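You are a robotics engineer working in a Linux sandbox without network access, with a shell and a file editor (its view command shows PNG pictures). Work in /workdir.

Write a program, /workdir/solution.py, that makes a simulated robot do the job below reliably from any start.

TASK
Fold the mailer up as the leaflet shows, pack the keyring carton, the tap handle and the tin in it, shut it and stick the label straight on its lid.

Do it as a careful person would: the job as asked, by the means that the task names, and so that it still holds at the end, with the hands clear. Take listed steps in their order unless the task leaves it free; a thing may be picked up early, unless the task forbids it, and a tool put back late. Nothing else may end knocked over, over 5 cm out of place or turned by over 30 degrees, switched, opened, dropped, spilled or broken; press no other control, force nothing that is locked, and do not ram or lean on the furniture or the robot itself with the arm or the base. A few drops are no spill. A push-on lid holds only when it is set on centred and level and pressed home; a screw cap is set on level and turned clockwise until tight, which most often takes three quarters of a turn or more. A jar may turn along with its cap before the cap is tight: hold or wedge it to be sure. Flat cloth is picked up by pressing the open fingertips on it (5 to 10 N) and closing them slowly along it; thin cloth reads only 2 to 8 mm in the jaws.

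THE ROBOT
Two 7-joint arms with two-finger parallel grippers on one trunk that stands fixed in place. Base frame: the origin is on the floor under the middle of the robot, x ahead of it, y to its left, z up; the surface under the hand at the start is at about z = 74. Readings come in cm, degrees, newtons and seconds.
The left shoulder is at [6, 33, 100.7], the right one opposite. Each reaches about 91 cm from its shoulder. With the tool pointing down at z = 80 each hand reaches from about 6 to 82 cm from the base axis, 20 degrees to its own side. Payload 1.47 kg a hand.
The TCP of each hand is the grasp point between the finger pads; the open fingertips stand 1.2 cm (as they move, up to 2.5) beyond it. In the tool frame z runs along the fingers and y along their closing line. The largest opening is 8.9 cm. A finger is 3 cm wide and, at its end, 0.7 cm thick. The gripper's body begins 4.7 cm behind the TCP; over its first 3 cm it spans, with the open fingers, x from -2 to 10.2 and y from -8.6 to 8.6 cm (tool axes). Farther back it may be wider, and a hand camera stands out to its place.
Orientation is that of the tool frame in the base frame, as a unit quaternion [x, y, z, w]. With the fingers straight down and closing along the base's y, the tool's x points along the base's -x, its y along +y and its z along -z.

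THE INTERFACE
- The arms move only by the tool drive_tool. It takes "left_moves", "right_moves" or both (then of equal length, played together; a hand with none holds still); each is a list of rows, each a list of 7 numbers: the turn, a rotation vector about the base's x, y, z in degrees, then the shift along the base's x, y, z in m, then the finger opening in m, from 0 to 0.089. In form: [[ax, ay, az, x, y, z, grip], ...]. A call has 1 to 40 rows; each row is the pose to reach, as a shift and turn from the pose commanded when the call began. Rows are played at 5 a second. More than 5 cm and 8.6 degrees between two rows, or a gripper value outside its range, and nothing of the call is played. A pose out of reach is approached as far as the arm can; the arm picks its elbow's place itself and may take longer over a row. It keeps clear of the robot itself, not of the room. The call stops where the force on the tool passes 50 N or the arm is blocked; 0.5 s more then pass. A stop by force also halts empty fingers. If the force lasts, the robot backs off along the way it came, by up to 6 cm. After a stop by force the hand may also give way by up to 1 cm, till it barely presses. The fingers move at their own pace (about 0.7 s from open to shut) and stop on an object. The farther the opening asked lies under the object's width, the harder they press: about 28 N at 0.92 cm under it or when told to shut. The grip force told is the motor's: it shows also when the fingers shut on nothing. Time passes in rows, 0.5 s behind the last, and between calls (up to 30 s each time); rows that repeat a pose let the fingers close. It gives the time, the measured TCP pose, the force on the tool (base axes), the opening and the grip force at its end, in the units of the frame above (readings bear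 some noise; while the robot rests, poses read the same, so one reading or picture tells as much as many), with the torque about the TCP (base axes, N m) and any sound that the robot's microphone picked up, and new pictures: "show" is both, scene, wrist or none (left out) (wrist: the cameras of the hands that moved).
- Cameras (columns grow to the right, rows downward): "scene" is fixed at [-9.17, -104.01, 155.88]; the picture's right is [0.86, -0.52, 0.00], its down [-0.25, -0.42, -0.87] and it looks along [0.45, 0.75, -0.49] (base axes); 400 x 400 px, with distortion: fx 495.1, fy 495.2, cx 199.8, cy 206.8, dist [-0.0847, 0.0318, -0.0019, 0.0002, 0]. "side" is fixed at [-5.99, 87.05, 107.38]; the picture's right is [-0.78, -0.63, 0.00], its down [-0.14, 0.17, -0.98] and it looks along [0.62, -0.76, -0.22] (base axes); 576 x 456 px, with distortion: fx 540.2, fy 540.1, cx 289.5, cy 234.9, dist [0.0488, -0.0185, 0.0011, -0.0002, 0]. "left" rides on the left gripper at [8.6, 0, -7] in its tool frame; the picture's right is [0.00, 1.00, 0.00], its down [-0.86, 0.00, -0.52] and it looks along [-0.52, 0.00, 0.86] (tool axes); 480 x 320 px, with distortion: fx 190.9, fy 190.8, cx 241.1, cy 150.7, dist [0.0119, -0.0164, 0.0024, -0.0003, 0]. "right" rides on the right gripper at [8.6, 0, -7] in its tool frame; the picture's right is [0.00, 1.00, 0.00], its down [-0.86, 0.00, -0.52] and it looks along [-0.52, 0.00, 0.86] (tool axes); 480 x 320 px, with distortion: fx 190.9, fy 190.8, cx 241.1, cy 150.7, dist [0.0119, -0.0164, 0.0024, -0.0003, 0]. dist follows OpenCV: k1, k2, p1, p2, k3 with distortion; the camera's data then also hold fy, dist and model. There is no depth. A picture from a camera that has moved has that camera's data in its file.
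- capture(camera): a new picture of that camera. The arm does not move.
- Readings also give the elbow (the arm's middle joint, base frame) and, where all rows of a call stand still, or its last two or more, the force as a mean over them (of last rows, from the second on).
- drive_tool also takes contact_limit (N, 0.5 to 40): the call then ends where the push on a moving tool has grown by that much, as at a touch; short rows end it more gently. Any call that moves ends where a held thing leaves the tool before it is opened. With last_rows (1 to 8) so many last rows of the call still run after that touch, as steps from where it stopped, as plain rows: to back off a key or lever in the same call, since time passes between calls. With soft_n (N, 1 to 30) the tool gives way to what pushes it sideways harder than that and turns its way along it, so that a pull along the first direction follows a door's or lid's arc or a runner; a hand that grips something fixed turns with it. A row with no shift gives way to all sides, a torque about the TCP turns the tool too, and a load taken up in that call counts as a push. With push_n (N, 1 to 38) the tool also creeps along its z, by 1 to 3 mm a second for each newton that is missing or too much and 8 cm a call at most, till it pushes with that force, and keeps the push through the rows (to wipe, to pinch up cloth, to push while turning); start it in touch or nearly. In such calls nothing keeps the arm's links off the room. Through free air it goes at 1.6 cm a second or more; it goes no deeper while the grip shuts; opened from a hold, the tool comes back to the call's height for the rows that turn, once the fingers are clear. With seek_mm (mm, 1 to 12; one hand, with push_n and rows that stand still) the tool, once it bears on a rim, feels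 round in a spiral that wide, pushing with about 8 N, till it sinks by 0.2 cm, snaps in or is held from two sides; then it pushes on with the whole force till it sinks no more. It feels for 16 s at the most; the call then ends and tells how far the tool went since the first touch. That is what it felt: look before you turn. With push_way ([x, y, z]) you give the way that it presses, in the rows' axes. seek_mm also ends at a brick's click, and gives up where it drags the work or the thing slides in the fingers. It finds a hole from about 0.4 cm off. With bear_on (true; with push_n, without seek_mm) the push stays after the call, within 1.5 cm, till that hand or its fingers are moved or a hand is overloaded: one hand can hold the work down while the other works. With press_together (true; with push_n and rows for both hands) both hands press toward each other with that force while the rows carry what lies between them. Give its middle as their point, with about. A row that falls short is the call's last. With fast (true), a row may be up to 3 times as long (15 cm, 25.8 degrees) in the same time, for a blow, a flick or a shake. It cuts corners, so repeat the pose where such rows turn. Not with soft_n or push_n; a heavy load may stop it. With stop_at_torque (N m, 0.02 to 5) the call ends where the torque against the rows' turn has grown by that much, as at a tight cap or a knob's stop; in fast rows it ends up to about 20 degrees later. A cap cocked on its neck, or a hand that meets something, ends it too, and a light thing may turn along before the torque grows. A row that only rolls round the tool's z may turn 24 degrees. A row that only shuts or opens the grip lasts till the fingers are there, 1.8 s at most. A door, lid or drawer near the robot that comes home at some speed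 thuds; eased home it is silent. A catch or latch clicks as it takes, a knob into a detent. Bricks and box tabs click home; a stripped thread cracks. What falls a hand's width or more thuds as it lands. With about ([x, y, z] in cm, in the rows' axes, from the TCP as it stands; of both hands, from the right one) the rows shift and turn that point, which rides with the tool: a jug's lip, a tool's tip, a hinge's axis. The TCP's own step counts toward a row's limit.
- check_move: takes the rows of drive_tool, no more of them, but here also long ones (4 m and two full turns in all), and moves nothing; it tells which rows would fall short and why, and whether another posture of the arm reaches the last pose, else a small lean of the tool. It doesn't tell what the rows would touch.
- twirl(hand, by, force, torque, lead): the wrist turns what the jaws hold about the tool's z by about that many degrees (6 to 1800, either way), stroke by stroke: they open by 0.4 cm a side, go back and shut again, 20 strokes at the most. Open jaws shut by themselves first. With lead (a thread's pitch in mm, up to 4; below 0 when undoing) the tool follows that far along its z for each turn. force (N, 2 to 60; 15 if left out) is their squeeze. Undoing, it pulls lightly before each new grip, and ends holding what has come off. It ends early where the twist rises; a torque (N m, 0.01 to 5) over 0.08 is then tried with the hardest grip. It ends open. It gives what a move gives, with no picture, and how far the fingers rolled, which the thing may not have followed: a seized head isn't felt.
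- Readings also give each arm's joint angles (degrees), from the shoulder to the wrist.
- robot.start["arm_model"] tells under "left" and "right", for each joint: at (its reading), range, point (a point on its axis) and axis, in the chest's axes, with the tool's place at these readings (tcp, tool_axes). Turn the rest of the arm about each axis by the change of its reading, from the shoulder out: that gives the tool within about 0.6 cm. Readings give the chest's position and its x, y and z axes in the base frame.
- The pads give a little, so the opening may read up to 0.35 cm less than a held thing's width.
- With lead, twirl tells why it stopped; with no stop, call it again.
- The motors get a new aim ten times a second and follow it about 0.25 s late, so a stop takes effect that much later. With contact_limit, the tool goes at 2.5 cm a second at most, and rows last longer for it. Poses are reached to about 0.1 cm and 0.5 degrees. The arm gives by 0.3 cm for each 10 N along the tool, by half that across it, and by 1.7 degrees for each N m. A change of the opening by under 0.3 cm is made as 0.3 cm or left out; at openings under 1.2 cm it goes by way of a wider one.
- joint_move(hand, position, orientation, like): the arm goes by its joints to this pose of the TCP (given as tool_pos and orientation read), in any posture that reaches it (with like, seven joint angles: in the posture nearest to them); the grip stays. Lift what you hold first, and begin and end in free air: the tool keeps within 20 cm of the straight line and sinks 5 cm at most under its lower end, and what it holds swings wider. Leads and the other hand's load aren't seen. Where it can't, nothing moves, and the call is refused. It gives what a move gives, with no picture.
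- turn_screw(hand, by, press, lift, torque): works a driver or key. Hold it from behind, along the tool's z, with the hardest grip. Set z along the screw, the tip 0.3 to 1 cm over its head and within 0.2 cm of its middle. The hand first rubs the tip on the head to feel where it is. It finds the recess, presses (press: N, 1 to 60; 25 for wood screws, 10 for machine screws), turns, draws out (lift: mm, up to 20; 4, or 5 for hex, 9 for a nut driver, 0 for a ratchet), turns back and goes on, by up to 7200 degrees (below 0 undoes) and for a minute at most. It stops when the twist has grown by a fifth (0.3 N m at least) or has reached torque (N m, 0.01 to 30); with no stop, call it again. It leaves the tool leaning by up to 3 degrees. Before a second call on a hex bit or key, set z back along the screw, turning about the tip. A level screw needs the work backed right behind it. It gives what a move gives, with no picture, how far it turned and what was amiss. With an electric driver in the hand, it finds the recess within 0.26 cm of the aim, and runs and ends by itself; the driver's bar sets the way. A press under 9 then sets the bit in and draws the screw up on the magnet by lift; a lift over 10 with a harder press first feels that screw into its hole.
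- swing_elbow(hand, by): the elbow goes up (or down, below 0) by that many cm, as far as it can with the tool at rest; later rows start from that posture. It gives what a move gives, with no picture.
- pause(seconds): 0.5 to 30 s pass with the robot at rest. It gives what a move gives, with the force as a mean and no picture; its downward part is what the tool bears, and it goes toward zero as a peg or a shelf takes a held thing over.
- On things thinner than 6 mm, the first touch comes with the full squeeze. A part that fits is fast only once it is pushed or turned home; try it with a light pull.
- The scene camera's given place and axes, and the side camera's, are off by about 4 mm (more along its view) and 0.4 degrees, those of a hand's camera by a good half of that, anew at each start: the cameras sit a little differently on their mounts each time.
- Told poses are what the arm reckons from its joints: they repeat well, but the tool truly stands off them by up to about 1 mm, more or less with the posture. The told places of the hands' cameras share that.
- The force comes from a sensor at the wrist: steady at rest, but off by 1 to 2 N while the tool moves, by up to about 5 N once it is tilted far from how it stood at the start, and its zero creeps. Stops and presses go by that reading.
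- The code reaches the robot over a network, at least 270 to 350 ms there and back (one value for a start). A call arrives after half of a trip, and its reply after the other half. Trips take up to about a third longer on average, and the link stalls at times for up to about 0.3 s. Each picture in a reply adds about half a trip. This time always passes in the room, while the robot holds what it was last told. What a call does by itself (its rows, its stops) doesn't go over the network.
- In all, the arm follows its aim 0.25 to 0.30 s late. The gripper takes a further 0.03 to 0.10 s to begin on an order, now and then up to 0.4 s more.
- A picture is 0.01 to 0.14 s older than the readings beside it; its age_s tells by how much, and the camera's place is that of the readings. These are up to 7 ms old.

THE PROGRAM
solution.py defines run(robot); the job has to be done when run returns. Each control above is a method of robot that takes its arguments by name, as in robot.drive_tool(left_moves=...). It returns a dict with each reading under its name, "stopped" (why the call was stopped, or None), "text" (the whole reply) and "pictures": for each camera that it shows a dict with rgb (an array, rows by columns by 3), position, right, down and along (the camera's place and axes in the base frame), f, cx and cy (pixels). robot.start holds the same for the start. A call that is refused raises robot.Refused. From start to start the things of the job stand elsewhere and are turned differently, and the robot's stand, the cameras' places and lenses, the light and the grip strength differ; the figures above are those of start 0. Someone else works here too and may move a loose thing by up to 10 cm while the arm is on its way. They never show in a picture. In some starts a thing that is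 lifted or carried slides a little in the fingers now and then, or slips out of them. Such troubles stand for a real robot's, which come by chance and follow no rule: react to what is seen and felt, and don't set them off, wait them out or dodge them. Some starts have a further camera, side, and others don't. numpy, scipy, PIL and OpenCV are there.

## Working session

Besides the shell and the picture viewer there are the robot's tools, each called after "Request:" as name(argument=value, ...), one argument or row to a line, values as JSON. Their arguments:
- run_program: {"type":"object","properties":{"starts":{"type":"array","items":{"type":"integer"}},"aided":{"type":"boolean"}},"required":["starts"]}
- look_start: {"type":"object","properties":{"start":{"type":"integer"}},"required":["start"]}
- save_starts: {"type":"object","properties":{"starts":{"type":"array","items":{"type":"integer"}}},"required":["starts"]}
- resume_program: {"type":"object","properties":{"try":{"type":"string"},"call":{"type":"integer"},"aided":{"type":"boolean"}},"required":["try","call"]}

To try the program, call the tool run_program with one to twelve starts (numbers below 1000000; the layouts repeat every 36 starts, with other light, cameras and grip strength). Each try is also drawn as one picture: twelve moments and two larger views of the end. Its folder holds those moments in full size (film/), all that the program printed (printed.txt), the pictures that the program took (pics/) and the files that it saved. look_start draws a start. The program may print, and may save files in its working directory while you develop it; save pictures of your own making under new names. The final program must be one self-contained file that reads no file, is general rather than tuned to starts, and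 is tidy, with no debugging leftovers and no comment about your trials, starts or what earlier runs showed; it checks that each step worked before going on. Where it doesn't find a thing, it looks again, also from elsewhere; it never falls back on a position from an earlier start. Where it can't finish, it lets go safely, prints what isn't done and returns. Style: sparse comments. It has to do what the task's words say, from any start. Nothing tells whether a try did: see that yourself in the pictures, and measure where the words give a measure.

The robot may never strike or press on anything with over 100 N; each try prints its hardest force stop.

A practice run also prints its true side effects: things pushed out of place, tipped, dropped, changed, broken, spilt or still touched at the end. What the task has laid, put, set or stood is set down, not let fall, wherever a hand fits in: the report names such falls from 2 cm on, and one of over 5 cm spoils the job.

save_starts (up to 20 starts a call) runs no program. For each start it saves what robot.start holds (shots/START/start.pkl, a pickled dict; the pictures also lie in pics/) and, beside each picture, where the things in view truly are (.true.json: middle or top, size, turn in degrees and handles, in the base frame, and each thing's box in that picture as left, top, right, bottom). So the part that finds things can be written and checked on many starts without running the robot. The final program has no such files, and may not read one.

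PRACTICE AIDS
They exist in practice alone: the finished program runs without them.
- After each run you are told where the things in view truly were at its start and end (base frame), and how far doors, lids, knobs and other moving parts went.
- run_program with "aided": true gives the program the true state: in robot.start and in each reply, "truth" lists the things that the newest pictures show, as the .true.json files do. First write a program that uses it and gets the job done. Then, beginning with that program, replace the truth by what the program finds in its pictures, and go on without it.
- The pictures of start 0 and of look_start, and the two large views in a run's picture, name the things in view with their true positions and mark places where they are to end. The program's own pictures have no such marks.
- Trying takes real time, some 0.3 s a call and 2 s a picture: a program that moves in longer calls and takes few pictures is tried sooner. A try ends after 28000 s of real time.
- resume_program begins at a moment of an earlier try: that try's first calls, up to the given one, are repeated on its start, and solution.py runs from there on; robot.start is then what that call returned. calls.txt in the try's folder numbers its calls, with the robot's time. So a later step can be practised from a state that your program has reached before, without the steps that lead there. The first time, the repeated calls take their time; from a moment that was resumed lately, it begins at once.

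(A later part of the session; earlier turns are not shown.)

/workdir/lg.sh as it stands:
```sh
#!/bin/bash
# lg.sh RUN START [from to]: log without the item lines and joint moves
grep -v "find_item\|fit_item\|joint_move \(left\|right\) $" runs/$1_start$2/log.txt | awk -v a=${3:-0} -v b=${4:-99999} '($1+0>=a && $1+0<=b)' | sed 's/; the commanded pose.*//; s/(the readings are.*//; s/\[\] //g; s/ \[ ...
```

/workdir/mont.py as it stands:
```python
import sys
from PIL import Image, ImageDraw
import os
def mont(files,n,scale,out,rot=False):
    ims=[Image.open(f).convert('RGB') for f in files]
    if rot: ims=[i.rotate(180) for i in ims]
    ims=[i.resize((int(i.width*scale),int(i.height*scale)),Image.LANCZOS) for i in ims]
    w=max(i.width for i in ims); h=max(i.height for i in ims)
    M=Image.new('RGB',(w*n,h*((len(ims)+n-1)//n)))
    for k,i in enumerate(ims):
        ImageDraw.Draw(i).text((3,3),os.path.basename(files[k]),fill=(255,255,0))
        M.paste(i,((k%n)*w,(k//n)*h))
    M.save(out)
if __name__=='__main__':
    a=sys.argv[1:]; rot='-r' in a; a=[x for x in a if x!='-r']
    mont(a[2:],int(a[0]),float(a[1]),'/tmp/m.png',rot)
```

```bash
cd /workdir && cat src/d_eyes.py
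```

```text
from c_mailer import *


def block(x, y, z): return np.array([(a, b, c) for a in x for b in y for c in z], float)


def hand_solids(opening):
    """The gripper with its camera, as the corners of convex pieces in the tool's frame."""
    half, tip = opening / 2, tip_length(opening)
    parts = [block((-2.2, 3.9), (-5.5, 5.5), (-4.5, -7.5)), block((-5.9, 3.9), (-5.5, 5.5), (-7.5, -14)),
             block((3.9, 10.4), (-2.4, 2.4), (-6.3, -13))]
    for e in (1, -1):
        knuckle = block((-1.7, 1.7), (e * (half - 0.2), e * (half + 1.5)), (tip - 4.3,))
        parts.append(np.r_[knuckle, block((-1.7, 1.7), (e * (half - 0.2), e * (half + 0.9)), (tip + 0.15,))])
        parts.append(np.r_[knuckle, block((-2.1, 2.1), (0, e * (6.2 + 0.58 * half)), (tip - 6.3, -7))])
    return parts


def robot_solids(arms):
    solids = []
    for s in HAND:
        p, R = arms.pose(s)
        solids += [p + R.apply(part) for part in hand_solids(arms.opening(s))]
        joints = arms.chains[s].place(arms.joints(s))[2][0]
        bones = [joints[0] - 30 * UP, joints[0], joints[3], joints[5], joints[6] - R.apply([0, 0, 9]), p - R.apply([0, 0, 17])]
        for a, b, r in zip(bones, bones[1:], (7, 7, 6, 5.5, 4.5)):
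            ball = np.r_[block(*[(-r, r)] * 3) * 0.65, 1.1 * r * np.eye(3), -1.1 * r * np.eye(3)]
            solids += [np.r_[a + (b - a) * t + ball, a + (b - a) * (t + 0.25) + ball] for t in (0, 0.25, 0.5, 0.75)]
    return solids


def lookup(image, pixels, outside=0.0):
    shape, pixels = pixels.shape[:-1], pixels.reshape(-1, 2).astype(np.float32)
    padded = np.r_[pixels, np.zeros((-len(pixels) % 1024, 2), np.float32)].reshape(-1, 1024, 2)
    values = cv2.remap(image, padded, None, cv2.INTER_LINEAR, borderValue=(outside,) * 4)
    return values.reshape(-1, *image.shape[2:])[:len(pixels)].reshape(shape + image.shape[2:])


class View:
    """A picture. mount is the camera's error, shared by its pictures: a shift and a turn in its own axes."""

    def __init__(self, name, picture, mount, solids):
        self.name, self.mount, self.eye = name, mount, np.array(picture['position'], float)
        self.axes = np.array([picture[k] for k in ('right', 'down', 'along')], float)
        self.focal, self.middle = np.array([picture['f'], picture.get('fy', picture['f'])]), np.array([picture['cx'], picture['cy']]) - 0.5
        self.scale = (max(self.eye[2] - TABLE, 20) / picture['f']) ** 2
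        self.lens = picture.get('dist', np.zeros(5))
        self.rgb = cv2.GaussianBlur(picture['rgb'].astype(np.float32), (0, 0), 0.6)
        r, g, b = np.moveaxis(self.rgb, -1, 0)
        self.tint = g - r
        self.green = np.clip(np.minimum(g - r, 2 * (g - b)) / (g + r + 20) / 0.1 - 0.4, 0, 1)
        self.robot = np.full(r.shape, 1e3, np.float32)
        for depth, solid in sorted(((norm(solid - self.eye).min(), solid) for solid in solids), key=lambda d: -d[0]):
            if ((solid - self.eye) @ self.axes[2]).min() > 0.8:
                cv2.fillConvexPoly(self.robot, cv2.convexHull(np.round(self.project(solid)).astype(np.int32)), float(depth))
        self.robot = cv2.erode(self.robot, np.ones((5, 5)))
        self.votes = (2 * self.green - 1) * (self.robot > 900)
        brown = cv2.morphologyEx((r - g) / (r + g + 20), cv2.MORPH_TOPHAT, np.ones((11, 11)))
        self.cuts = cv2.GaussianBlur(cv2.dilate(np.clip(brown / 0.1 - 0.5, 0, 1), np.ones((5, 5))), (0, 0), 1.2)

    def project(self, points, change=0):
        mount = self.mount + change
        d = ((points - self.eye) @ self.axes.T - mount[:3]) @ Rot.from_rotvec(np.radians(mount[3:])).as_matrix()
        x, y = (d[..., k] / np.maximum(d[..., 2], 0.1) for k in (0, 1))
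        k1, k2, p1, p2, k3 = self.lens
        r2 = np.minimum(x * x + y * y, 2.6)
        bent = 1 + r2 * (k1 + r2 * (k2 + r2 * k3))
        x, y = np.clip(x, -9, 9), np.clip(y, -9, 9)
        return np.stack([x * bent + 2 * p1 * x * y + p2 * (r2 + 2 * x * x),
                         y * bent + 2 * p2 * x * y + p1 * (r2 + 2 * y * y)], -1) * self.focal + self.middle

    def silhouette(self, faces):
        pixels, mask = np.round(16 * self.project(np.concatenate(faces))).astype(np.int32), np.zeros(self.green.shape, np.uint8)
        for face in np.split(pixels, np.cumsum([len(face) for face in faces[:-1]])):
            cv2.fillPoly(mask, [face], 1, shift=4)
        return mask

    def shows(self, points):
        pixels = self.project(points)
        inside = ((pixels > 2) & (pixels < np.array(self.robot.shape[::-1]) - 3)).all(-1)
        return inside & (lookup(self.robot, pixels) > norm(points - self.eye) + 2)

    def across(self, points, along, outward):
        """The pixels of edge points, and the outward direction across the edge in the picture."""
        pixels = self.project(points)
        normal = (self.project(points + 0.1 * along) - pixels)[:, ::-1] * [1, -1]
        normal *= np.sign(np.sum(normal * (self.project(points + 0.1 * outward) - pixels), 1))[:, None]
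        return pixels, normal / np.maximum(norm(normal), 1e-9)[:, None]

    def steps(self, image, inside, pixels, normal, reach):
        """Where within reach the image falls most steeply going outward, and by how much."""
        way = np.arange(-reach - 2, reach + 2.01, 0.5)
        line = pixels[:, None] + way[:, None] * normal[:, None]
        values, held = lookup(image, line), lookup(inside, line)
        fall = values[:, :-4] - values[:, 4:]
        a, b, c = fall[:, :-2], fall[:, 1:-1], fall[:, 2:]
        peak = np.maximum(b, 0) * (b >= a) * (b >= c) * (held[:, :-6] > 0.5)
        place = way[3:-3] + 0.25 * (c - a) / np.maximum(2 * b - a - c, 1e-3)
        best = np.arange(len(peak)), (peak * np.exp(-0.5 * (way[3:-3] / reach) ** 2)).argmax(1)
        return np.clip(place[best], -reach - 1, reach + 1), peak[best]


def refine(views, edges, chosen, contrast, start, spread, reaches, calibrate=False):
    """Fits a shape's state to the edges in the views; with calibrate, the cameras' mounts too.

    Returns the state, its standard errors and the share of the edge points that were found in their place.
    """
    free, state = np.flatnonzero(spread), start.astype(float)
    mounts = {view.name: view.mount for view in views} if calibrate else {}
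    prior = 1 / np.concatenate([spread[free]] + [np.repeat([0.22, 0.22] if name in HAND.values() else [0.5, 0.4], 3) for name in mounts])
    for reach in reaches:
        normal_matrix, found = np.diag(prior ** 2), []
        gradient = prior ** 2 * np.concatenate([(start - state)[free]] + [-mount for mount in mounts.values()])
        for view in views:
            points, along, outward = edges(state, view.eye)
            keep = chosen(state, view.eye) & view.shows(points)
            if keep.sum() < 5:
                continue
            points = points[keep]
            pixels, normal = view.across(points, along[keep], outward[keep])
            span = max(1.5, round(2 * reach * view.focal[0] / np.median(norm(points - view.eye))) / 2)
            miss, fall = view.steps(*contrast(view), pixels, normal, span)
            moved = [view.project(edges(state + 0.01 * np.eye(len(state))[k], view.eye)[0][keep]) for k in free]
            moved += [view.project(points, 0.01 * (name == view.name) * row) for name in mounts for row in np.eye(6)]
            J = np.sum((np.array(moved) - pixels) * normal, 2).T / 0.01
            slack = max(0.6, span / 3)
            weight = np.clip(fall / 12 - 0.4, 0, 1) / (1 + (miss / slack) ** 2) / (4 * slack ** 2)
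            normal_matrix += J.T @ (weight[:, None] * J)
            gradient += J.T @ (weight * miss)
            found += list((fall > 6) & (np.abs(miss) < 1.3))
        change = np.linalg.solve(normal_matrix, gradient)
        state[free] += change[:len(free)]
        for mount, part in zip(mounts.values(), change[len(free):].reshape(-1, 6)):
            mount += part
    errors = np.zeros(len(state))
    errors[free] = np.sqrt(np.diag(np.linalg.inv(normal_matrix)))[:len(free)]
    return state, errors, np.mean(found) if len(found) > 20 else 0


@dataclass(eq=False)
class Item:
    name: str
    outline: list
    width: float
    squeeze: float
    thick: float
    period: int  # the turn after which it looks the same
    hue: tuple
    pitch: int  # of the hand that holds it
    u: float  # its place and turn in the box
    turn: int


CARTON = Item('keyring carton', rectangle(-4.25, 4.25, -2.5, 2.5), 5.0, 1, 1.7, 180, (0, 3, 1.5), 8, 0.45, 0)
TIN = Item('tin', [2.7 * ray(a) for a in range(0, 360, 15)], 5.4, 1, 1.8, 0, (-6, -3, 0), 8, -0.3, 0)
HANDLE = Item('tap handle', mirrored([(-6.45, 0.85), (-4.3, 0.85), (-4.3, 1.05), (6.45, 1.45)]), 2.6, 1.6, 1.8, 360, (8, 0, 0), 0, -0.5, 90)
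ITEMS = CARTON, TIN, HANDLE
LABEL, LABEL_Z = rectangle(-2.2, 2.2, -4.45, 4.45), TABLE + 7.55
FEEDER = rectangle(0.2, 12, -6, 6)
HUES = np.array([[1, 0, 1 / 3], [-1, 1, 1 / 3], [0, -1, 1 / 3]])


def around(point, radius, cell): return Plan(point[:2] - radius, (2 * radius, 2 * radius), cell)
def placed(outline, frame): return frame.at(np.c_[outline, np.zeros(len(outline))])[:, :2]


def match(plan, layers, yaws, z):
    """The frame at which the sum over the layers (image, outlines, from gap, to gap) of the image's mean in that band is highest."""
    best = -np.inf, None
    radius = plan.cell * np.ceil(max(norm(np.concatenate(outlines)).max() + far for _, outlines, _, far in layers) / plan.cell + 1)
    patch = Plan((-radius, -radius), (2 * radius + 1e-6,) * 2, plan.cell)
    for yaw in yaws:
        score = 0
        for image, outlines, near, far in layers:
            gaps = patch.gaps([placed(outline, Frame((0, 0), yaw)) for outline in outlines])
            band = ((gaps > near) & (gaps <= far)).astype(np.float32)
            score = score + cv2.filter2D(image.astype(np.float32), -1, band / band.sum(), borderType=cv2.BORDER_REPLICATE)
        if score.max() > best[0]:
            best = score.max(), Frame(plan.corner + plan.cell * np.array(np.unravel_index(score.argmax(), score.shape)), yaw, z)
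    return best


def whiteness(view):
    white = cv2.morphologyEx(view.rgb.min(2), cv2.MORPH_CLOSE, np.ones((5, 5)))
    return white, np.ones_like(white)


class Eyes:
    def __init__(self, arms):
        self.arms, self.mailer, self.mounts = arms, Mailer(), {}

    def take(self, name):
        picture = self.arms.robot.capture(camera=name)['pictures'][name]
        return View(name, picture, self.mounts.setdefault(name, np.zeros(6)), robot_solids(self.arms))

    def search(self, views, state, span, yaws):
        """The mailer's state with the place and yaw, among those near, at which its outline has green within and none without."""
        steps = np.arange(-span, span + 0.1, 1.2)
        shifts = np.array([(x, y, 0) for x in steps for y in steps])
        best = -np.inf, state
        for yaw in yaws:
            trial, score = np.r_[state[:2], yaw, state[3:]], np.zeros(len(shifts))
            for view in views:
                keep = np.flatnonzero(self.mailer.telling(trial, view.eye)[0])[::3]
                points, _, outward = (part[keep] for part in self.mailer.edges(trial, view.eye))
                inner, outer = (lookup(view.green, view.project(points + gap * outward + shifts[:, None])) for gap in (-1.1, 1.1))
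                score += (inner - outer).sum(1)
            if score.max() > best[0]:
                best = score.max(), trial + np.pad(shifts[score.argmax()], (0, len(state) - 3))
        return best[1]

    def fit(self, views, state, spread, reaches=(1.2, 0.8, 0.5, 0.3, 0.3), calibrate=False):
        return refine(views, self.mailer.edges, lambda *at: np.any(self.mailer.telling(*at), 0),
                      lambda view: (view.tint, view.green), state, spread, reaches, calibrate)

    def agreement(self, views, state):
        """How well a state explains the green in the views, and the brown cut edges on it; about in cm2."""
        faces, score = self.mailer.faces(state), 0
        for view in views:
            mask = view.silhouette(faces)
            score += cv2.mean(view.votes, mask)[0] * cv2.countNonZero(mask) * view.scale
            points = self.mailer.edges(state, view.eye)[0]
            points = points[self.mailer.telling(state, view.eye)[1] & view.shows(points)]
            score += np.sum(lookup(view.cuts, view.project(points)) - 0.3) if len(points) else 0
        return score

    def quality(self, views, state):
        """How much greener the views are just within the state's silhouette than just outside it; 1 at best."""
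        faces, bands = self.mailer.faces(state), ([0], [0])
        for view in views:
            mask = view.silhouette(faces) * 2.0 - 1
            for band, side in zip(bands, (1, -1)):
                depth = cv2.distanceTransform((side * mask > 0).astype(np.uint8), cv2.DIST_L2, 3)
                band += list(view.green[(depth > 2) & (depth < 7) & (view.robot > 900)])
        return np.mean(bands[0]) - np.mean(bands[1])

    def scan(self, views, state, before, names):
        """Tries each of the named creases at all angles; without a sign to the contrary it stays as it was before."""
        for name in names:
            angles = np.r_[before[SLOT[name]], state[SLOT[name]], np.arange(-45, 81 if name == 'flap' else 111, 5)]
            trials = np.tile(state, (len(angles), 1))
            trials[:, SLOT[name]] = angles
            scores = [self.agreement(views, trial) for trial in trials]
            state = trials[np.argmax(scores - 0.02 * np.abs(trials[:, SLOT[name]] - before[SLOT[name]]))]
        return state

    def track(self, views, before, expected):
        """The mailer's state after a move that should have brought creases to the expected angles, or None."""
        guess = before.copy()
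        guess[[SLOT[name] for name in expected]] = list(expected.values())
        tray = min(guess[SLOT['inner', s]] for s in HAND) > 70
        doubt = np.array([1.5, 1.5, 5] + [8 if name in expected else 1 if tray and name in WALLS else 3 for name in CREASES])

        def best(states): return max(states, key=partial(self.agreement, views))
        def fitted(state): return self.fit(views, state, doubt, (1.5, 1, 0.6, 0.4, 0.3))[0]
        starts, names = [guess, before][:1 + bool(expected)], list(expected)
        for _ in range(2):
            state = fitted(self.scan(views, best(map(fitted, starts)), before, names))
            if self.quality(views, state) > 0.55:
                return state
            starts = [self.search(views, start, 12, start[2] + np.arange(-40, 41, 5)) for start in starts] + [state]
            names += [name for name in ('back', 'lid', 'front') if name not in names]

    def green_map(self, views, plan):
        """Where the table is green in the pictures that show it."""
        points = plan.points(TABLE)
        shown = [view.shows(points) for view in views]
        return sum(lookup(view.green, view.project(points)) * k for view, k in zip(views, shown)) > 0.6 * sum(shown)

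    def find_blank(self, views):
        """The flat blank's state, or None."""
        plan = Plan((15, -60), (80, 120), 0.5)
        green = cv2.morphologyEx(self.green_map(views, plan).astype(np.uint8), cv2.MORPH_OPEN, np.ones((9, 9)))
        count, _, stats, middles = cv2.connectedComponentsWithStats(green)
        if count < 2:
            return None
        middle = plan.corner + plan.cell * middles[1 + stats[1:, cv2.CC_STAT_AREA].argmax()][::-1]
        state = self.search(views[-2:], np.r_[middle, np.zeros(1 + len(CREASES))], 9.6, range(0, 360, 6))
        state, _, found = self.fit(views, state, np.r_[3, 3, 6, np.zeros(len(CREASES))], (2, 1.5, 1, 0.5, 0.3, 0.3), True)
        return state if found > 0.6 else None

    def table_edge(self, views):
        """The x at which the warm colour of the table begins."""
        plan, rise = Plan((15, -45), (45, 90), 0.25), 0
        points = plan.points(TABLE)
        for view in views:
            pixels = view.project(points)
            r, _, b = np.moveaxis(lookup(view.rgb, pixels), -1, 0)
            warm, clear = (r - b) / (r + b + 30), view.shows(points) & (lookup(view.green, pixels) < 0.1)
            rise = rise + (np.clip(warm[4:] - warm[:-4], -0.08, 0.08) * (clear[4:] & clear[:-4])).sum(1)
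        return plan.corner[0] + plan.cell * (2 + np.convolve(rise, np.ones(3), 'same').argmax())

    def table_end(self, view, edge):
        """The y up to which the table is seen to go on to the left."""
        plan = Plan((edge - 10, 25), (40, 55), 0.5)
        points = plan.points(TABLE)
        r, _, b = np.moveaxis(lookup(view.rgb, view.project(points)), -1, 0)
        warm, shown, (x, y, _) = (r - b) / (r + b + 30), view.shows(points), np.moveaxis(points, -1, 0)
        floor, table = np.median(warm[shown & (x < edge - 2)]), np.percentile(warm[shown & (x > edge + 1) & (y < 45)], 65)
        votes = np.where(warm > (floor + table) / 2, 2, -1) * (shown & (x > edge + 1) & (lookup(view.green, view.project(points)) < 0.1))
        return y[0, np.cumsum(votes.sum(0)).argmax()]

    def table_colour(self, view, edge):
        points = Plan((edge + 2, -55), (38, 110), 1.0).points(TABLE)
        pixels = view.project(points[view.shows(points)])
        colours = np.log(lookup(view.rgb, pixels[lookup(view.green, pixels) < 0.1]) + 10)
        if len(colours) < 50:
            return None
        warmth = colours[:, 0] - colours[:, 2]
        return np.median(colours[np.abs(warmth - np.percentile(warmth, 75)) < 0.1], 0)

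    def unlike_table(self, view, points, edge, cell):
        """How each point's colour differs from that of the table about it: in two hues and in brightness."""
        colour = self.table_colour(view, edge)
        if colour is None:
            return np.zeros(points.shape), np.zeros(points.shape[:2], bool)
        shown = view.shows(points)
        seen = lookup(view.rgb, view.project(points))
        glare = 8 * np.maximum(seen[..., 1:2] - 247, 0)
        off = (np.log(seen + glare + 10) - colour) @ HUES
        plain = (shown & (norm(off[..., :2] * [1.5, 1]) < 0.1) & (np.abs(off[..., 2]) < 0.6)).astype(float)
        def smooth(image): return cv2.GaussianBlur(image, (0, 0), 4 / cell)
        return off - smooth(off * plain[..., None]) / (smooth(plain)[..., None] + 0.01), shown

    def find_item(self, item, view, plan, edge, state, label, others=()):
        """(score, frame) of the place in the plan that looks most like the item."""
        points = plan.points(TABLE + 1.1)
        off, shown = self.unlike_table(view, points, edge, plan.cell)
        odd = np.clip(np.maximum(norm(off[..., :2] * [1.5, 1]) / 0.12, np.maximum(off[..., 2] / 0.14, -off[..., 2] / 0.5)) - 0.4, 0, 1)
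        hue = np.clip(off @ item.hue, 0, 1)
        card = np.isfinite(self.mailer.depths(state, view.eye, points[::2, ::2].reshape(-1, 3)).min(1))
        card = cv2.resize(card.reshape(points[::2, ::2].shape[:2]).astype(np.uint8), plan.shape[::-1]) > 0
        odd[card & (lookup(view.green, view.project(points)) > 0.2)] = 0
        shown &= (norm(points[..., :2] - label.at([5, 0, 0])[:2]) > 13) & (plan.gaps(others) > 0.5)
        layers = [(np.where(shown, odd * (0.6 + 0.4 * hue), 0.3), [item.outline], -9, 0), (-np.where(shown, odd, 0.3), [item.outline], 0.4, 1.7)]
        return match(plan, layers, np.arange(0, item.period or 1, 9), TABLE)

    def fit_item(self, item, view, frame, reach=1):
        """The item's frame, fitted to its silhouette, and the share of that which was found."""
        flat, outward = rim(item.outline, 0.35)

        def edges(state, eye):
            F = Frame(state[:2], state[2], frame.o[2])
            points, out = F.at(np.c_[flat, np.zeros(len(flat))]), F.R.apply(np.c_[outward, np.zeros(len(flat))])
            high = np.sum((eye - points) * out, 1) < 0
            return points + np.where(high, item.thick, 0)[:, None] * UP, np.cross(UP, out), out
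        start = np.r_[frame.o[:2], frame.yaw]
        points, _, out = edges(start, view.eye)
        ring = (points + 1.2 * out)[view.shows(points + 1.2 * out)]
        if len(ring) < 10:
            return frame, 0
        logs = np.log(view.rgb + 10)
        off = (logs - np.median(lookup(logs, view.project(ring)), 0)) @ HUES
        odd = np.minimum(np.maximum(norm(off[..., :2] * [1.5, 1]) / 0.12, off[..., 2] / 0.2), 2).astype(np.float32)
        state, _, found = refine([view], edges, lambda *_: True, lambda _: (25 * odd, odd), start, np.array([1.5, 1.5, 15 * bool(item.period)]), (reach, 0.7, 0.5, 0.3, 0.3))
        return Frame(state[:2], state[2], frame.o[2]), found

    def find_leaflet(self, view, plan, known):
        """The distance from the leaflet, which shows by the green of its pictures."""
        green = self.green_map([view], plan) & (plan.gaps(known) > 2.5)
        return plan.distances(cv2.morphologyEx(green.astype(np.uint8), cv2.MORPH_OPEN, np.ones((4, 4))) > 0) - 4

    def find_label(self, view, plan, edge):
        """(score, frame) of the label, white at the front of its dark grey feeder."""
        points = plan.points(LABEL_Z)
        colour = self.table_colour(view, edge)
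        if colour is None:
            return -np.inf, None
        below = view.eye + (points - view.eye) * (view.eye[2] - TABLE) / (view.eye[2] - LABEL_Z)
        pixels = view.project(points)
        shown = view.shows(points) & (below[..., 0] > edge - 1) & (lookup(view.green, pixels) < 0.3)
        r, _, b = np.moveaxis(np.log(lookup(view.rgb, pixels) + 10) - colour, -1, 0)
        dark = np.clip(-r / 0.4, 0, 1) * np.clip((b - r) / 0.15, 0, 1) * shown
        white = np.clip((np.log(lookup(whiteness(view)[0], pixels) + 10) - colour[2]) / 0.3, 0, 1) * shown
        layers = [(dark, [rectangle(2.8, 12, -6, 6)], -9, 0), (0.5 * white - 0.7 * dark * (1 - white), [LABEL], -9, 0), (-0.5 * dark, [FEEDER], 0.5, 3)]
        return match(plan, layers, range(-72, 73, 6), LABEL_Z)

    def fit_label(self, view, frame, reaches=(1, 0.7, 0.4, 0.25, 0.25)):
        """The label's frame, fitted to its edges, and the share of them that was found."""
        flat, outward = rim(LABEL, 0.3)
        keep = (flat[:, 0] < -0.6) | (flat[:, 0] > 1.1)
        def edges(state, _):
            F = Frame(state[:2], state[2], frame.o[2])
            out = F.R.apply(np.c_[outward, np.zeros(len(flat))])
            return F.at(np.c_[flat, np.zeros(len(flat))]), np.cross(UP, out), out
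        state, _, found = refine([view], edges, lambda *_: keep, whiteness, np.r_[frame.o[:2], frame.yaw], np.array([1.5, 1.5, 10]), reaches)
        return Frame(state[:2], state[2], frame.o[2]), found
```

```bash
cd /workdir && python3 mont.py 3 1 runs/070_start194/pics/{004_left,005_right,011_scene,009_left,010_right,000_side}.png; cat t13.py; cat devtail.py
```

```text
from fake2 import *
from vt import stream
def setup(run,t):
    D=[d for d in stream(run) if isinstance(d,dict)]; d=min(D,key=lambda d:abs(d['clock']-t))
    R=Fake(int(run.split('start')[1])%36)
    for s in HAND: R.q[s]=np.reshape(d['q'][s],(1,7)); R.p[s]=(d['pose'][s][0],Rot.from_quat(d['pose'][s][1]),d['pose'][s][2])
    j=Job(R); j.arms.last=R.reply(); j.arms.cmd={s:R.p[s] for s in HAND}; j.state=d['state']; j.folding=True
    return R,j
np.set_printoptions(precision=1,suppress=True,linewidth=170)
def show(R,s): print('LR'[s<0],R.q[s][0],'elbow/j5/j6/j7',R.ch[s].place(R.q[s])[2][0][3:].round(1).tolist(),'tcp',R.p[s][0])
if __name__=='__main__':
    R,j=setup('060_start16',293); print('label',layout(16)[2].o,layout(16)[2].yaw, placed(FEEDER,layout(16)[2]))
    j.begin(-1,j.box,hold_side); hold_side(j.arms,j.box,-1); show(R,-1); show(R,1)
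    R,j=setup('060_start17',789); show(R,1)
    j.begin(-1,j.box,lift_side,roll_side,close_side,seat_side); lift_side(j.arms,j.box,-1); show(R,-1)
    B=j.box;s=-1
    for a in (52,62,72,82): j.arms.go(s,[on_side(B,s,a,42)]); show(R,-1)
    print(R.ch[1].points,R.ch[1].at,R.ch[1].tcp)
def setup2(run,t):
    R,j=setup(run,t); f=open(f'/workdir/runs/{run}/jobs.pkl','rb'); d=None
    while True:
        try: e=pickle.load(f)
        except EOFError: break
        if d is None or e['clock']<=t+1: d=e
    fr=lambda x: x and Frame(x[0],x[1],x[0][2])
    j.state,j.edge,j.label,j.locked=d['state'],d['edge'],fr(d['label']),d['locked']; j.items={i:fr(d['items'][i.name]) for i in ITEMS if i.name in d['items']}
    for c in j.arms.chains.values(): c.feeder=j.label.at([4.5,0,0])[:2]
    jm=R.joint_move
    def J(**k): r=jm(**k); print('jm',np.round(k['position']),np.round(k['like'])); return r
    R.joint_move=J
    return R,j
import pickle, sys, traceback, time
_print=print
LOG=open('log.txt','a',buffering=1); SHOTS=[]; T={}; JOB=[]
def print(*a): _print(f"{JOB[0].arms.last['clock']:.0f}" if JOB else '',*a,file=LOG)
def shout(*a): print(*a); _print(*a)
NAMES={'front':'front wall','back':'back wall','lid':'lid','flap':'tuck flap'}
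for _s in HAND:
    for _k,_n in (('outer','outer wall'),('top','wall top'),('inner','inner wall'),('front ear','front ear'),('back ear','back ear'),('wing','lid wing')): NAMES[_k,_s]=f'{HAND[_s]} {_n}'
def short(c): return ''.join(w[0] for w in NAMES[c].split()).upper()
def truth_of(r):
    t=r.get('truth') or []
    if isinstance(t,dict): t=t.get('things',t)
    return {x['name']:x for x in t}
def _take(self,name):
    A=self.arms; r=A.robot.capture(camera=name); pic=r['pictures'][name]; T.update(truth_of(r))
    d=dict(name=name,pic=pic,truth=truth_of(r),q={s:A.joints(s) for s in HAND},pose={s:(A.pose(s)[0],A.pose(s)[1].as_quat(),A.opening(s)) for s in HAND},
           tag=' '.join(f.name for f in traceback.extract_stack()[-3:-1]),clock=A.last['clock'],state=None if JOB[0].state is None else JOB[0].state.copy())
    SHOTS.append(d)
    with open('shots.pkl','ab') as f: pickle.dump(d,f)
    return View(name,pic,self.mounts.setdefault(name,np.zeros(6)),robot_solids(A))
Eyes.take=_take
def true_state(state):
    st=state.copy(); known=[]
    for k,c in enumerate(CREASES):
        if 'mailer '+NAMES[c] in T: st[3+k]=T['mailer '+NAMES[c]]['now']; known.append(c)
    l,r,m=T.get('mailer left outer wall'),T.get('mailer right outer wall'),T.get('mailer')
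    if l and r:
        a,b=np.array(l['pivot'][:2]),np.array(r['pivot'][:2]); st[:2]=(a+b)/2; st[2]+=wrap(bearing(a-b)-90-st[2])
    elif m: st[:2]=m['centre'][:2]; st[2]+=wrap(m['yaw']+90-st[2],180)
    if l or r or m: known.append('pose')
    return st,known
def note(*a):
    with open('shots.pkl','ab') as f: pickle.dump(a,f)
def _look(self,expected=None):
    expected=expected or {}; before=self.state.copy(); T.clear(); t0=time.process_time(); flush(); QUAL.clear()
    try: LOOK(self,expected)
    except Unfinished:
        if not T: raise
        print('LOST')
    t0=time.process_time()-t0
    if DEV.get('pics'):
        for name in ['scene'][:int(DEV['pics'])]: self.eyes.take(name)
    st,known=true_state(self.state); note('look',before,expected,st,known,self.state.copy()); save(self)
    out=[f'{short(c)}={self.state[3+k]:.0f}'+('?' if c not in known and T else f'({st[3+k]:.0f})' if abs(st[3+k]-self.state[3+k])>3 else '') for k,c in enumerate(CREASES) if c in expected or abs(st[3+k]-before[3+k])>7 or abs(st[3+k]-self.state[3+k])>7]
    e=self.state[:3]-st[:3]
    print('LOOK @%.1f,%.1f,%.0f'%tuple(self.state[:3]),'q'+'/'.join(f'{q:.2f}' for q in QUAL),*(['err %.1f,%.1f,%.1f'%tuple(e)] if norm(e*[1,1,.2])>.25 else []),*(['tilt',T['mailer']['tilt']] if T.get('mailer',{}).get('tilt') else []),*out,*([f'cpu{t0:.0f}'] if t0>6 else []))
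    if DEV.get('look','1')=='1':
        bad=np.abs(st-self.state)>np.r_[.6,.6,3,np.full(len(CREASES),12)]
        if bad.any(): print('  OVERRIDE',np.flatnonzero(bad).tolist()); self.state=np.where(bad,st,self.state)
QUAL=[]
def save(job):
    fr=lambda F: F and (F.o,F.yaw)
    with open('jobs.pkl','ab') as f: pickle.dump(dict(clock=job.arms.last['clock'],state=job.state,mounts=job.eyes.mounts,edge=job.edge,label=fr(job.label),locked=job.locked,
        items={i.name:fr(F) for i,F in job.items.items()},holds={s:h and (h[0].__name__,np.r_[h[1].o[:2],h[1].yaw]) for s,h in job.holds.items()},grips={s:job.arms.cmd[s][2] for s in HAND}),f)
def revive(robot,run):
    f=open(f'/workdir/runs/{run}/jobs.pkl','rb'); d=None
    while True:
        try: e=pickle.load(f)
        except EOFError: break
        if d is None or e['clock']<=robot.start['clock']+1: d=e
    job=Job(robot); fr=lambda x: x and Frame(x[0],x[1],x[0][2])
    job.state,job.eyes.mounts,job.edge,job.label,job.locked,job.folding=d['state'],d['mounts'],d['edge'],fr(d['label']),d['locked'],True
    job.items={i:fr(d['items'][i.name]) for i in ITEMS if i.name in d['items']}
    job.holds={s:h and (globals()[h[0]],Box(np.r_[h[1],np.zeros(16)])) for s,h in d['holds'].items()}
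    for c in job.arms.chains.values(): c.feeder=job.label.at([4.5,0,0])[:2]
    for s in HAND: job.arms.cmd[s]=(*job.arms.cmd[s][:2],d['grips'][s])
    return job
def ticket(tag):
    import os
    for k in range(999):
        try: os.makedirs(f'/tmp/tickets/{tag}_{k}'); return k
        except FileExistsError: pass
LOOK=Job.look; Job.look=_look
def watch(cls,name,after):
    f=getattr(cls,name)
    def g(self,*a,**k):
        r=f(self,*a,**k); o=after(self,r,*a,**k); return r if o is None else o
    setattr(cls,name,g)
watch(Eyes,'quality',lambda self,r,*a: QUAL.append(r))
def off(F,name,period,add=0):
    t=T.get(name)
    return f"off {F.o[0]-t['centre'][0]:.1f},{F.o[1]-t['centre'][1]:.1f},{wrap(F.yaw-t['yaw']-add,period or 1):.0f}" if t and F else ''
def _item(self,r,item,*a,**k):
    print(' ',sys._getframe(1).f_locals['f'].__name__,item.name,*(f'{x:.2f}' if not isinstance(x,Frame) else '@%.1f,%.1f,%.0f %s'%(*x.o[:2],x.yaw,off(x,item.name,item.period)) for x in r))
    t=T.get(item.name)
    if t and DEV.get('items','1')=='1':
        F=[x for x in r if isinstance(x,Frame)][0]; G=Frame(t['centre'],t['yaw'],F.o[2])
        if norm(F.o-G.o)<1 and (r[0] is F or r[0]>0.45): return
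        print('  OVERRIDE item')
        return (G,1) if r[0] is F else (1,G)
watch(Eyes,'find_item',_item); watch(Eyes,'fit_item',_item)
def _label(self,r,*a,**k): print('  label',*(f'{x:.2f}' if not isinstance(x,Frame) else '@%.1f,%.1f,%.0f %s'%(*x.o[:2],x.yaw,off(x,'label',180,90)) for x in r if x is not None))
watch(Eyes,'find_label',_label); watch(Eyes,'fit_label',_label)
FB=Job.find_blank
def _fb(self): T.clear(); FB(self)
Job.find_blank=_fb
def _blank(self,r,*a):
    print('BLANK',None if r is None else np.round(r[:3],1).tolist(),*([] if r is None or not T else ['err',np.round(r[:3]-true_state(r)[0][:3],1).tolist()]))
watch(Eyes,'find_blank',_blank)
watch(Job,'work_place',lambda self,r,*a: print('GOAL',r[0].tolist(),r[1],f'room {r[2]:.0f}','edge',self.edge))
watch(Layout,'next_drag',lambda self,r,*a: r and print('DRAG',r[0].name,r[1].tolist()))
watch(Job,'label_grasp',lambda self,r: print('GRASP',r))
GO=Arms.go; TOG=Arms.together; TRACE=[]
def _tog(self,rows,**k): return traced(self,list(rows)[0],lambda: TOG(self,rows,**k),len(rows)>1)
def _go(self,s,way,*a,**k): return traced(self,s,lambda: GO(self,s,way,*a,**k))
Arms.together=_tog
def traced(self,s,call,both=False):
    f=sys._getframe(2); who=f.f_code.co_name; heard=self.heard
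    if who in ('pry','press'): who=f.f_back.f_code.co_name
    try: return call()
    finally:
        if who in STAGES:
            F=(JOB[0].box.R.inv().apply(self.force(s)) if JOB[0].state is not None else self.force(s))
            if not TRACE or TRACE[0]!=(who,s): flush(); TRACE.append((who,s))
            TRACE.append(','.join(f'{v:.0f}' for v in F).replace('-0','0')+('*' if self.heard!=heard else '')+(f'g{self.opening(s):.1f}' if abs(self.opening(s)-self.cmd[s][2])>0.25 else ''))
            if both: TRACE[-1]+='/'+','.join(f'{v:.0f}' for v in JOB[0].box.R.inv().apply(self.force(-s)))
            if DEV.get('snap') and who in DEV['snap'].split(','):
                for name in [HAND[s],HAND[-s]]:
                    keep=dict(T); T.clear(); JOB[0].eyes.take(name); st,known=true_state(JOB[0].state); T.clear(); T.update(keep)
                    TRACE.append('['+' '.join(f'{short(c)}{st[3+k]:.0f}' for k,c in enumerate(CREASES) if c in known and abs(st[3+k]-JOB[0].state[3+k])>4)+']')
        else: flush()
def flush():
    if TRACE: print(' ',TRACE[0][0],'LR'[TRACE[0][1]<0],*TRACE[1:]); TRACE.clear()
Arms.go=_go
STAGES={n for n,f in list(globals().items()) if callable(f) and getattr(f,'__code__',None) and f.__code__.co_varnames[:1]==('A',)}
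class Spy:
    def __init__(self,robot): self.r=robot; self.start=robot.start; self.Refused=robot.Refused
    def __getattr__(self,n): return getattr(self.r,n)
    def joint_move(self,**k):
        try: r=self.r.joint_move(**k); d=np.abs(np.array(r[k['hand']+'_joint angles'])-k['like']).max(); print('  joint_move',k['hand'],r['stopped'] or (f'off{d:.0f}' if d>6 else '')); return r
        except self.Refused as e: print('  joint_move refused',str(e)[:100]); raise
    def swing_elbow(self,**k):
        r=self.r.swing_elbow(**k); print('  swing',k['hand'],f"{k['by']:.0f}",r['stopped'] or ''); return r
    def drive_tool(self,**k):
        r=self.r.drive_tool(**k)
        if r['stopped'] and 'as much as was asked' not in r['stopped']: flush(); print('  STOP',r['stopped'].replace('the force on the tool passed its limit','').split('(the readings')[0].split('; the comm')[0][:150],*[np.round(r[h+'_ft_force']).tolist() for h in HAND.values()],*[np.round(r[h+'_joint angles']).astype(int).tolist() for h in HAND.values() if 'left the tool' not in r['stopped'] and h in r['stopped'][:40]])
        for l in r['text'].split('\n'):
            if 'out of reach' in l: flush(); print('  SHORT',l[:150],{h:r[h+'_joint angles'] for h in HAND.values() if h+'_moves' in k})
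        return r
INIT=Job.__init__
def _init(self,robot): INIT(self,robot); JOB.append(self)
Job.__init__=_init
RUN=run
def run(robot):
    if 'arm_model' not in robot.start: robot.start['arm_model']=pickle.load(open('/workdir/shots/0/start.pkl','rb'))['arm_model']
    try:
        if 'resume' in DEV: globals()['robot']=Spy(robot); exec(open('/workdir/'+DEV['resume']).read(),globals())
        else: RUN(Spy(robot))
    except Exception: print(traceback.format_exc())
    flush(); LOG.close(); _print(open('log.txt').read().strip().split('\n')[-1][:200])
```

View /tmp/m.png

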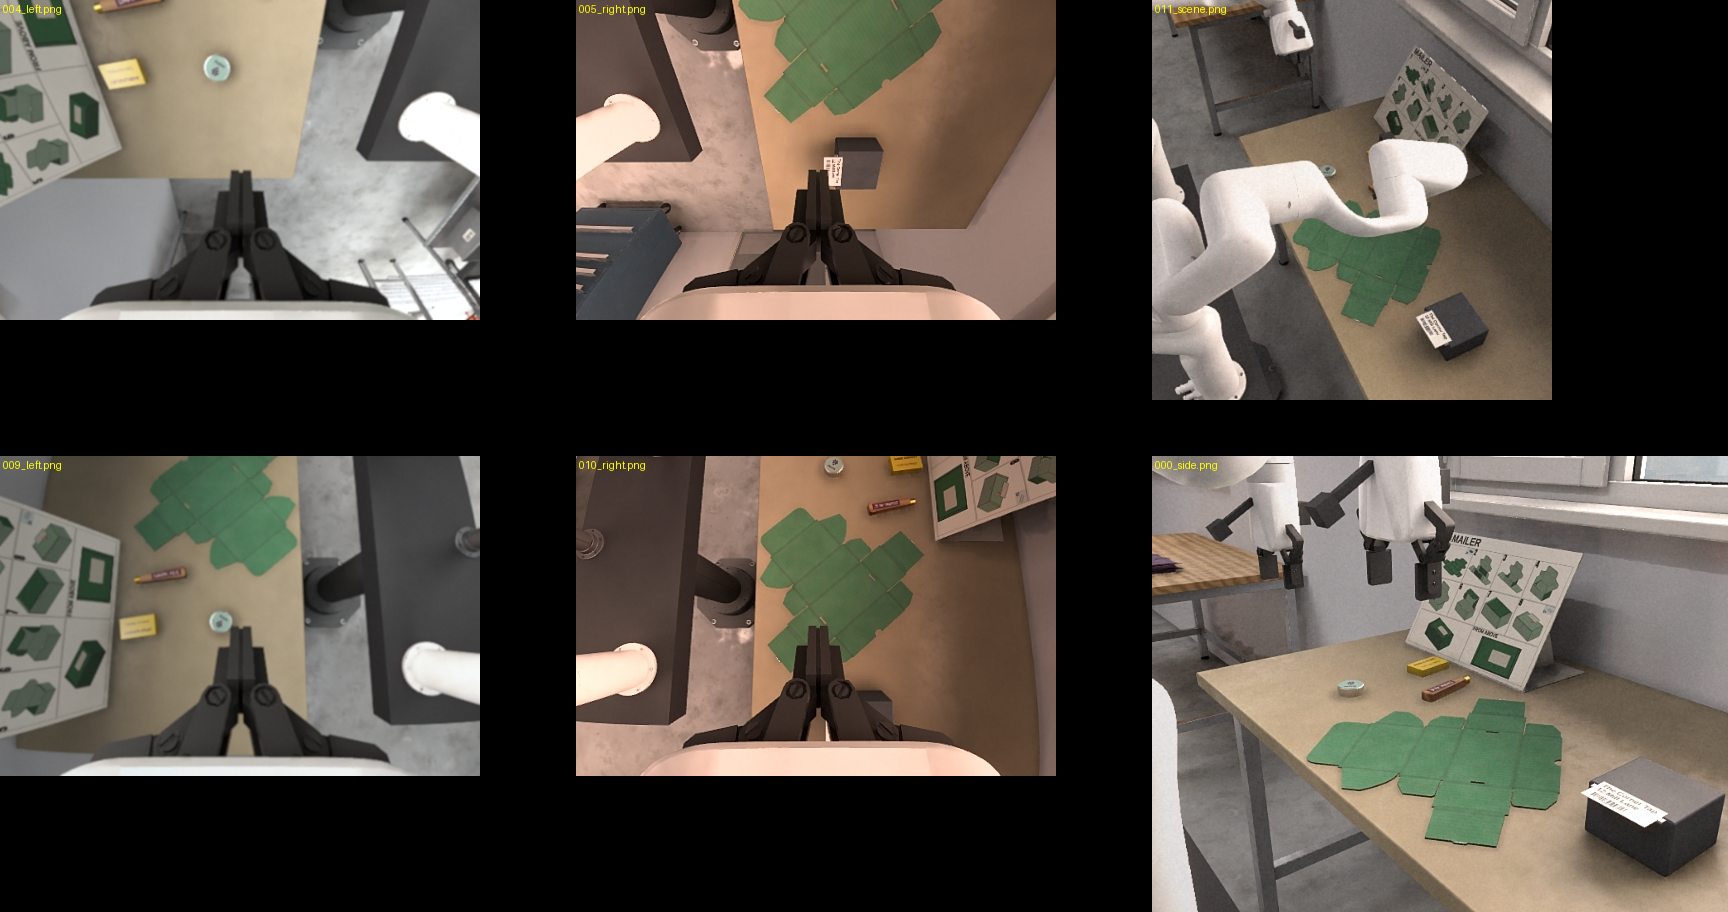

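```bash
cd /workdir && cat vt.py | head -60; ls runs | grep -E '^0(6[5-9]|70)_' | tr '\n' ' '
```

```text
import sys,pickle,time,json,glob
sys.path.insert(0,'/workdir/src')
from d_eyes import *
from b_arms import *
from PIL import Image
np.set_printoptions(precision=2,suppress=True,linewidth=170)
ST0=pickle.load(open('/workdir/shots/0/start.pkl','rb'))
class Shot(Arms):
    def __init__(A,d):
        A.d=d; A.chains={s:Chain(s,ST0['arm_model'][HAND[s]],ST0['chest position']) for s in HAND}
    def pose(A,s): return A.d['pose'][s][0],Rot.from_quat(A.d['pose'][s][1])
    def opening(A,s): return A.d['pose'][s][2]
    def joints(A,s): return np.reshape(A.d['q'][s],(1,7))
def views_of(D,mounts=None):
    mounts={} if mounts is None else mounts
    return [View(d['name'],d['pic'],mounts.setdefault(d['name'],np.zeros(6)),robot_solids(Shot(d))) for d in D]
def start_shots(s):
    r=pickle.load(open(f'/workdir/shots/{s}/start.pkl','rb'))
    return [dict(name=n,pic=p,q={s:r[h+'_joint angles'] for s,h in HAND.items()},pose={s:(np.array(r[h+'_tool_pos']),r[h+'_orientation'],r[h+'_opening']) for s,h in HAND.items()}) for n,p in r['pictures'].items()]
M=Mailer()
def draw(v,state=None,z=2,crop=None):
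    im=np.clip(v.rgb,0,255).astype(np.uint8); im[v.robot<900]=im[v.robot<900]*0.7+[60,0,0]
    im=cv2.resize(im,None,fx=z,fy=z,interpolation=cv2.INTER_CUBIC)
    if state is not None:
        P=M.edges(state,v.eye)[0]; o,c=M.telling(state,v.eye); k=v.shows(P); px=(v.project(P)+0.5)*z-0.5
        for m,col in ((o&k,(255,0,255)),(c&k,(255,255,0))):
            for p in px[m]: cv2.circle(im,tuple(np.round(p*4).astype(int)),4,col,-1,shift=2)
    return im
def sheet(ims,n):
    h=max(i.shape[0] for i in ims); w=max(i.shape[1] for i in ims); out=np.zeros((h*((len(ims)+n-1)//n),w*n,3),np.uint8)
    for k,i in enumerate(ims): out[k//n*h:k//n*h+i.shape[0],k%n*w:k%n*w+i.shape[1]]=i
    Image.fromarray(out).save('/tmp/m.png')
def stream(run):
    f=open(f'/workdir/runs/{run}/shots.pkl','rb'); out=[]
    while True:
        try: out.append(pickle.load(f))
        except EOFError: return out
def looks(run):
    out,D=[],[]
    for d in stream(run):
        if isinstance(d,dict): D.append(d)
        else: out.append((D,*d[1:])); D=[]
    return out
def zoom(v,centre,size=22,px=320,state=None):
    c=v.project(np.array([centre],float))[0]; r=size*v.focal[0]/max(((centre-v.eye)@v.axes[2]),5); z=px/(2*r)
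    A=np.array([[z,0,px/2-z*c[0]],[0,z,px/2-z*c[1]]]); im=cv2.warpAffine(np.clip(v.rgb*1.25,0,255).astype(np.uint8),A,(px,px),flags=cv2.INTER_CUBIC)
    if state is not None:
        P=M.edges(state,v.eye)[0]; o,k=M.telling(state,v.eye); s=v.shows(P); p=v.project(P)*z+A[:,2]
        for m,col in ((o&s,(255,0,255)),(k&s,(255,255,0))):
            for q in p[m]: cv2.circle(im,tuple(np.round(q*4).astype(int)),3,col,-1,shift=2)
    return im
def text(im,t): cv2.putText(im,t,(3,12),0,0.4,(255,255,0),1); return im
065_start10 065_start11 065_start12 065_start13 065_start15 065_start18 065_start19 065_start2 065_start4 065_start5 065_start6 065_start8 066_start12 067_start12 068_start13 068_start16 068_start17 068_start18 068_start2 068_start20 068_start21 068_start22 068_start23 068_start25 068_start26 068_start9 069_start14 069_start26 069_start27 069_start28 069_start29 069_start31 069_start32 069_start33 069_start34 069_start35 069_start7 069_start9 070_start180 070_start181 070_start183 070_start189 070_start194 070_start196 070_start197 070_start204 070_start209 070_start210 070_start211 070_start215 
```

```bash
cd /workdir && W=230 ./lg.sh 070 196 | tail -75
```

```text
72 DRAG keyring carton [66.5, 43.5]
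76 DRAG keyring carton [66.5, 43.5]
96   slide L 0,0,0 -1,1,3 -2,1,7 1,-2,6 0,0,0
124   slide L 0,0,0 -2,7,20 -2,8,22
128   slide R 0,0,0 -5,1,12 -10,2,25
128   STOP stopped in row 18 (right hand):  at 50 N  [-1.0, -1.0, 3.0] [-0.0, -0.0, 1.0] [17, 31, 15, 120, -37, 8, 25]
132 Trouble: stopped in row 18 (right hand): the force on the tool passed its limit at 50 N 
134   slide L -1,1,3/-0,-0,1
141 BLANK [49.3, 8.2, 20.1] err [0.1, 0.0, 0.1]
163   slide L 0,0,0 -6,6,24 -6,5,22
172   slide R 0,0,0 -5,-1,14 -9,-3,22
174   slide L -5,-3,23/3,-11,23 0,0,0
176   slide R 0,0,0
184 BLANK [46.8, 18.4, 351.2] err [0.2, 0.1, 0.2]
196 BLANK [46.5, 18.3, 351.2] err [-0.1, 0.0, -0.1]
210   hold_base R 0,0,0 -1,-3,10 -3,-5,22
210 LOOK @46.7,18.6,351 q0.99
238   lift_front L 0,0,0 -1,0,6 -8,-4,8 -6,0,1 -3,-1,-1 -5,0,-1 -4,1,1 0,0,0
241 LOOK @47.0,18.7,352 q0.97 FW=31
270   lift_back L 0,0,0 -1,0,5 7,2,3 7,3,0 1,2,0 4,2,-1 2,1,0 0,0,0
272 LOOK @47.0,18.7,353 q0.97 BW=25
288   hold_side L 0,0,0 -2,0,12 -7,1,27
294 LOOK @46.9,18.5,352 q0.94
313   hold_side R 0,0,0 -1,-2,12 -4,-7,28
318 LOOK @47.0,18.6,352 q0.99
346   fold_back L 0,1,1 -3,1,18 0,-1,0
348 LOOK @47.1,18.5,353 q0.92 BW=96 LBE=-40? RBE=-37
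369   fold_back_ear L 0,0,0 -1,0,0 0,0,0
372 LOOK @47.1,18.5,352 q0.97 BW=79 LBE=89?
388   hold_side L -1,0,0 0,1,14g6.2 -2,0,21
392 LOOK @47.2,18.7,353 q0.93
414   fold_back_ear R 0,0,0 -1,0,0 0,0,0
422 LOOK @47.3,18.8,353 q0.92 BW=76 RBE=85?
436   square_back R 2,0,0 0,0,0
438 LOOK @47.1,18.8,352 q0.91 BW=93
465   fold_front R -1,0,3 0,0,0
467 LOOK @47.3,18.9,353 q0.83 err -0.2,0.2,-0.3 FW=71
486   hold_front L -1,1,6g0.3 -2,2,18g0.3
486 LOOK @47.4,19.1,353 q0.80 FW=89
503   fold_front_ear R 0,0,0 1,0,1 0,0,0
505 LOOK @47.4,19.1,353 q0.77 RFE=84(91)
534   lift_side R 0,0,0 0,-2,5 -1,-8,7 -1,-6,1 -1,-4,0 0,-3,0 1,-2,0 1,-2,0 0,-1,1
542   roll_side R 0,0,0 -1,0,1 0,0,1 0,0,2
542   STOP stopped in row 8 (right hand): the held thing left the tool [-1.0, -1.0, 0.0] [0.0, 1.0, 1.0]
555   close_side R -1,1,0 0,2,3 0,0,3g0.9 0,0,0
560   seat_side R 0,0,0 -3,-3,15* 0,0,0
562 LOOK @47.6,19.4,353 q0.79 err 0.0,0.4,0.3 BW=92
578   hold_front R 0,0,0g0.3 0,0,4g0.3
578 LOOK @47.6,19.0,353 q0.84 FW=88
601   fold_front_ear L 0,0,0 1,-1,0 0,0,0
610 LOOK @47.6,19.0,353 q0.82 LFE=87(90)
637   lift_side L 0,0,0 -1,0,4 0,7,6 1,6,0 0,7,0 1,4,0 1,2,0 0,2,1 0,1,0
647   roll_side L 0,0,0 0,0,0 0,0,0 0,0,0
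651 Trouble: the side is not between the fingers
653   close_side L 0,1,0 0,0,0 1,6,0g0.3
663 LOOK @47.5,19.2,353 q0.94 LOW=15(11) LWT=18(34) LIW=12(-0)
674   hold_front R 0,0,0g0.3 -1,-1,7g0.3
674 LOOK @47.4,19.0,353 q0.82 FW=89
698   roll_side L 0,1,0 0,0,0 0,0,0 0,0,0 0,0,0
702 Trouble: the side is not between the fingers
704   close_side L 0,0,0 0,0,0 0,3,0g0.3
714 LOOK @47.4,19.1,353 q0.93 LOW=16 LWT=19(35) LIW=14(-0)
725   hold_front R 0,0,0g0.3 -1,-1,7g0.3
725 LOOK @47.3,18.9,353 q0.81 FW=89
749   roll_side L -1,1,0 0,0,0 0,0,0 0,0,0 0,0,0
753 Trouble: the side is not between the fingers
755   close_side L 0,0,0 0,0,0 0,3,0g0.3
765 LOOK @47.3,19.1,353 q0.93 LOW=18 LWT=20(35) LIW=13(-0)
777   hold_front R 0,0,0g0.3 -1,0,5g0.3
777 LOOK @47.2,19.0,353 q0.82 FW=89
804   roll_side L 0,1,0 0,0,0 0,0,0 0,0,0 0,1,0
808 Trouble: the side is not between the fingers
810   close_side L 0,0,0 0,0,0 0,1,0g0.3
820 LOOK @47.2,19.2,353 q0.94 LOW=22 LWT=23(36) LIW=11(-0)
826 Stopped, because the crease ('inner', 1) doesn't stay bent. Not done: folding the mailer, packing, shutting the lid, labelling.
```

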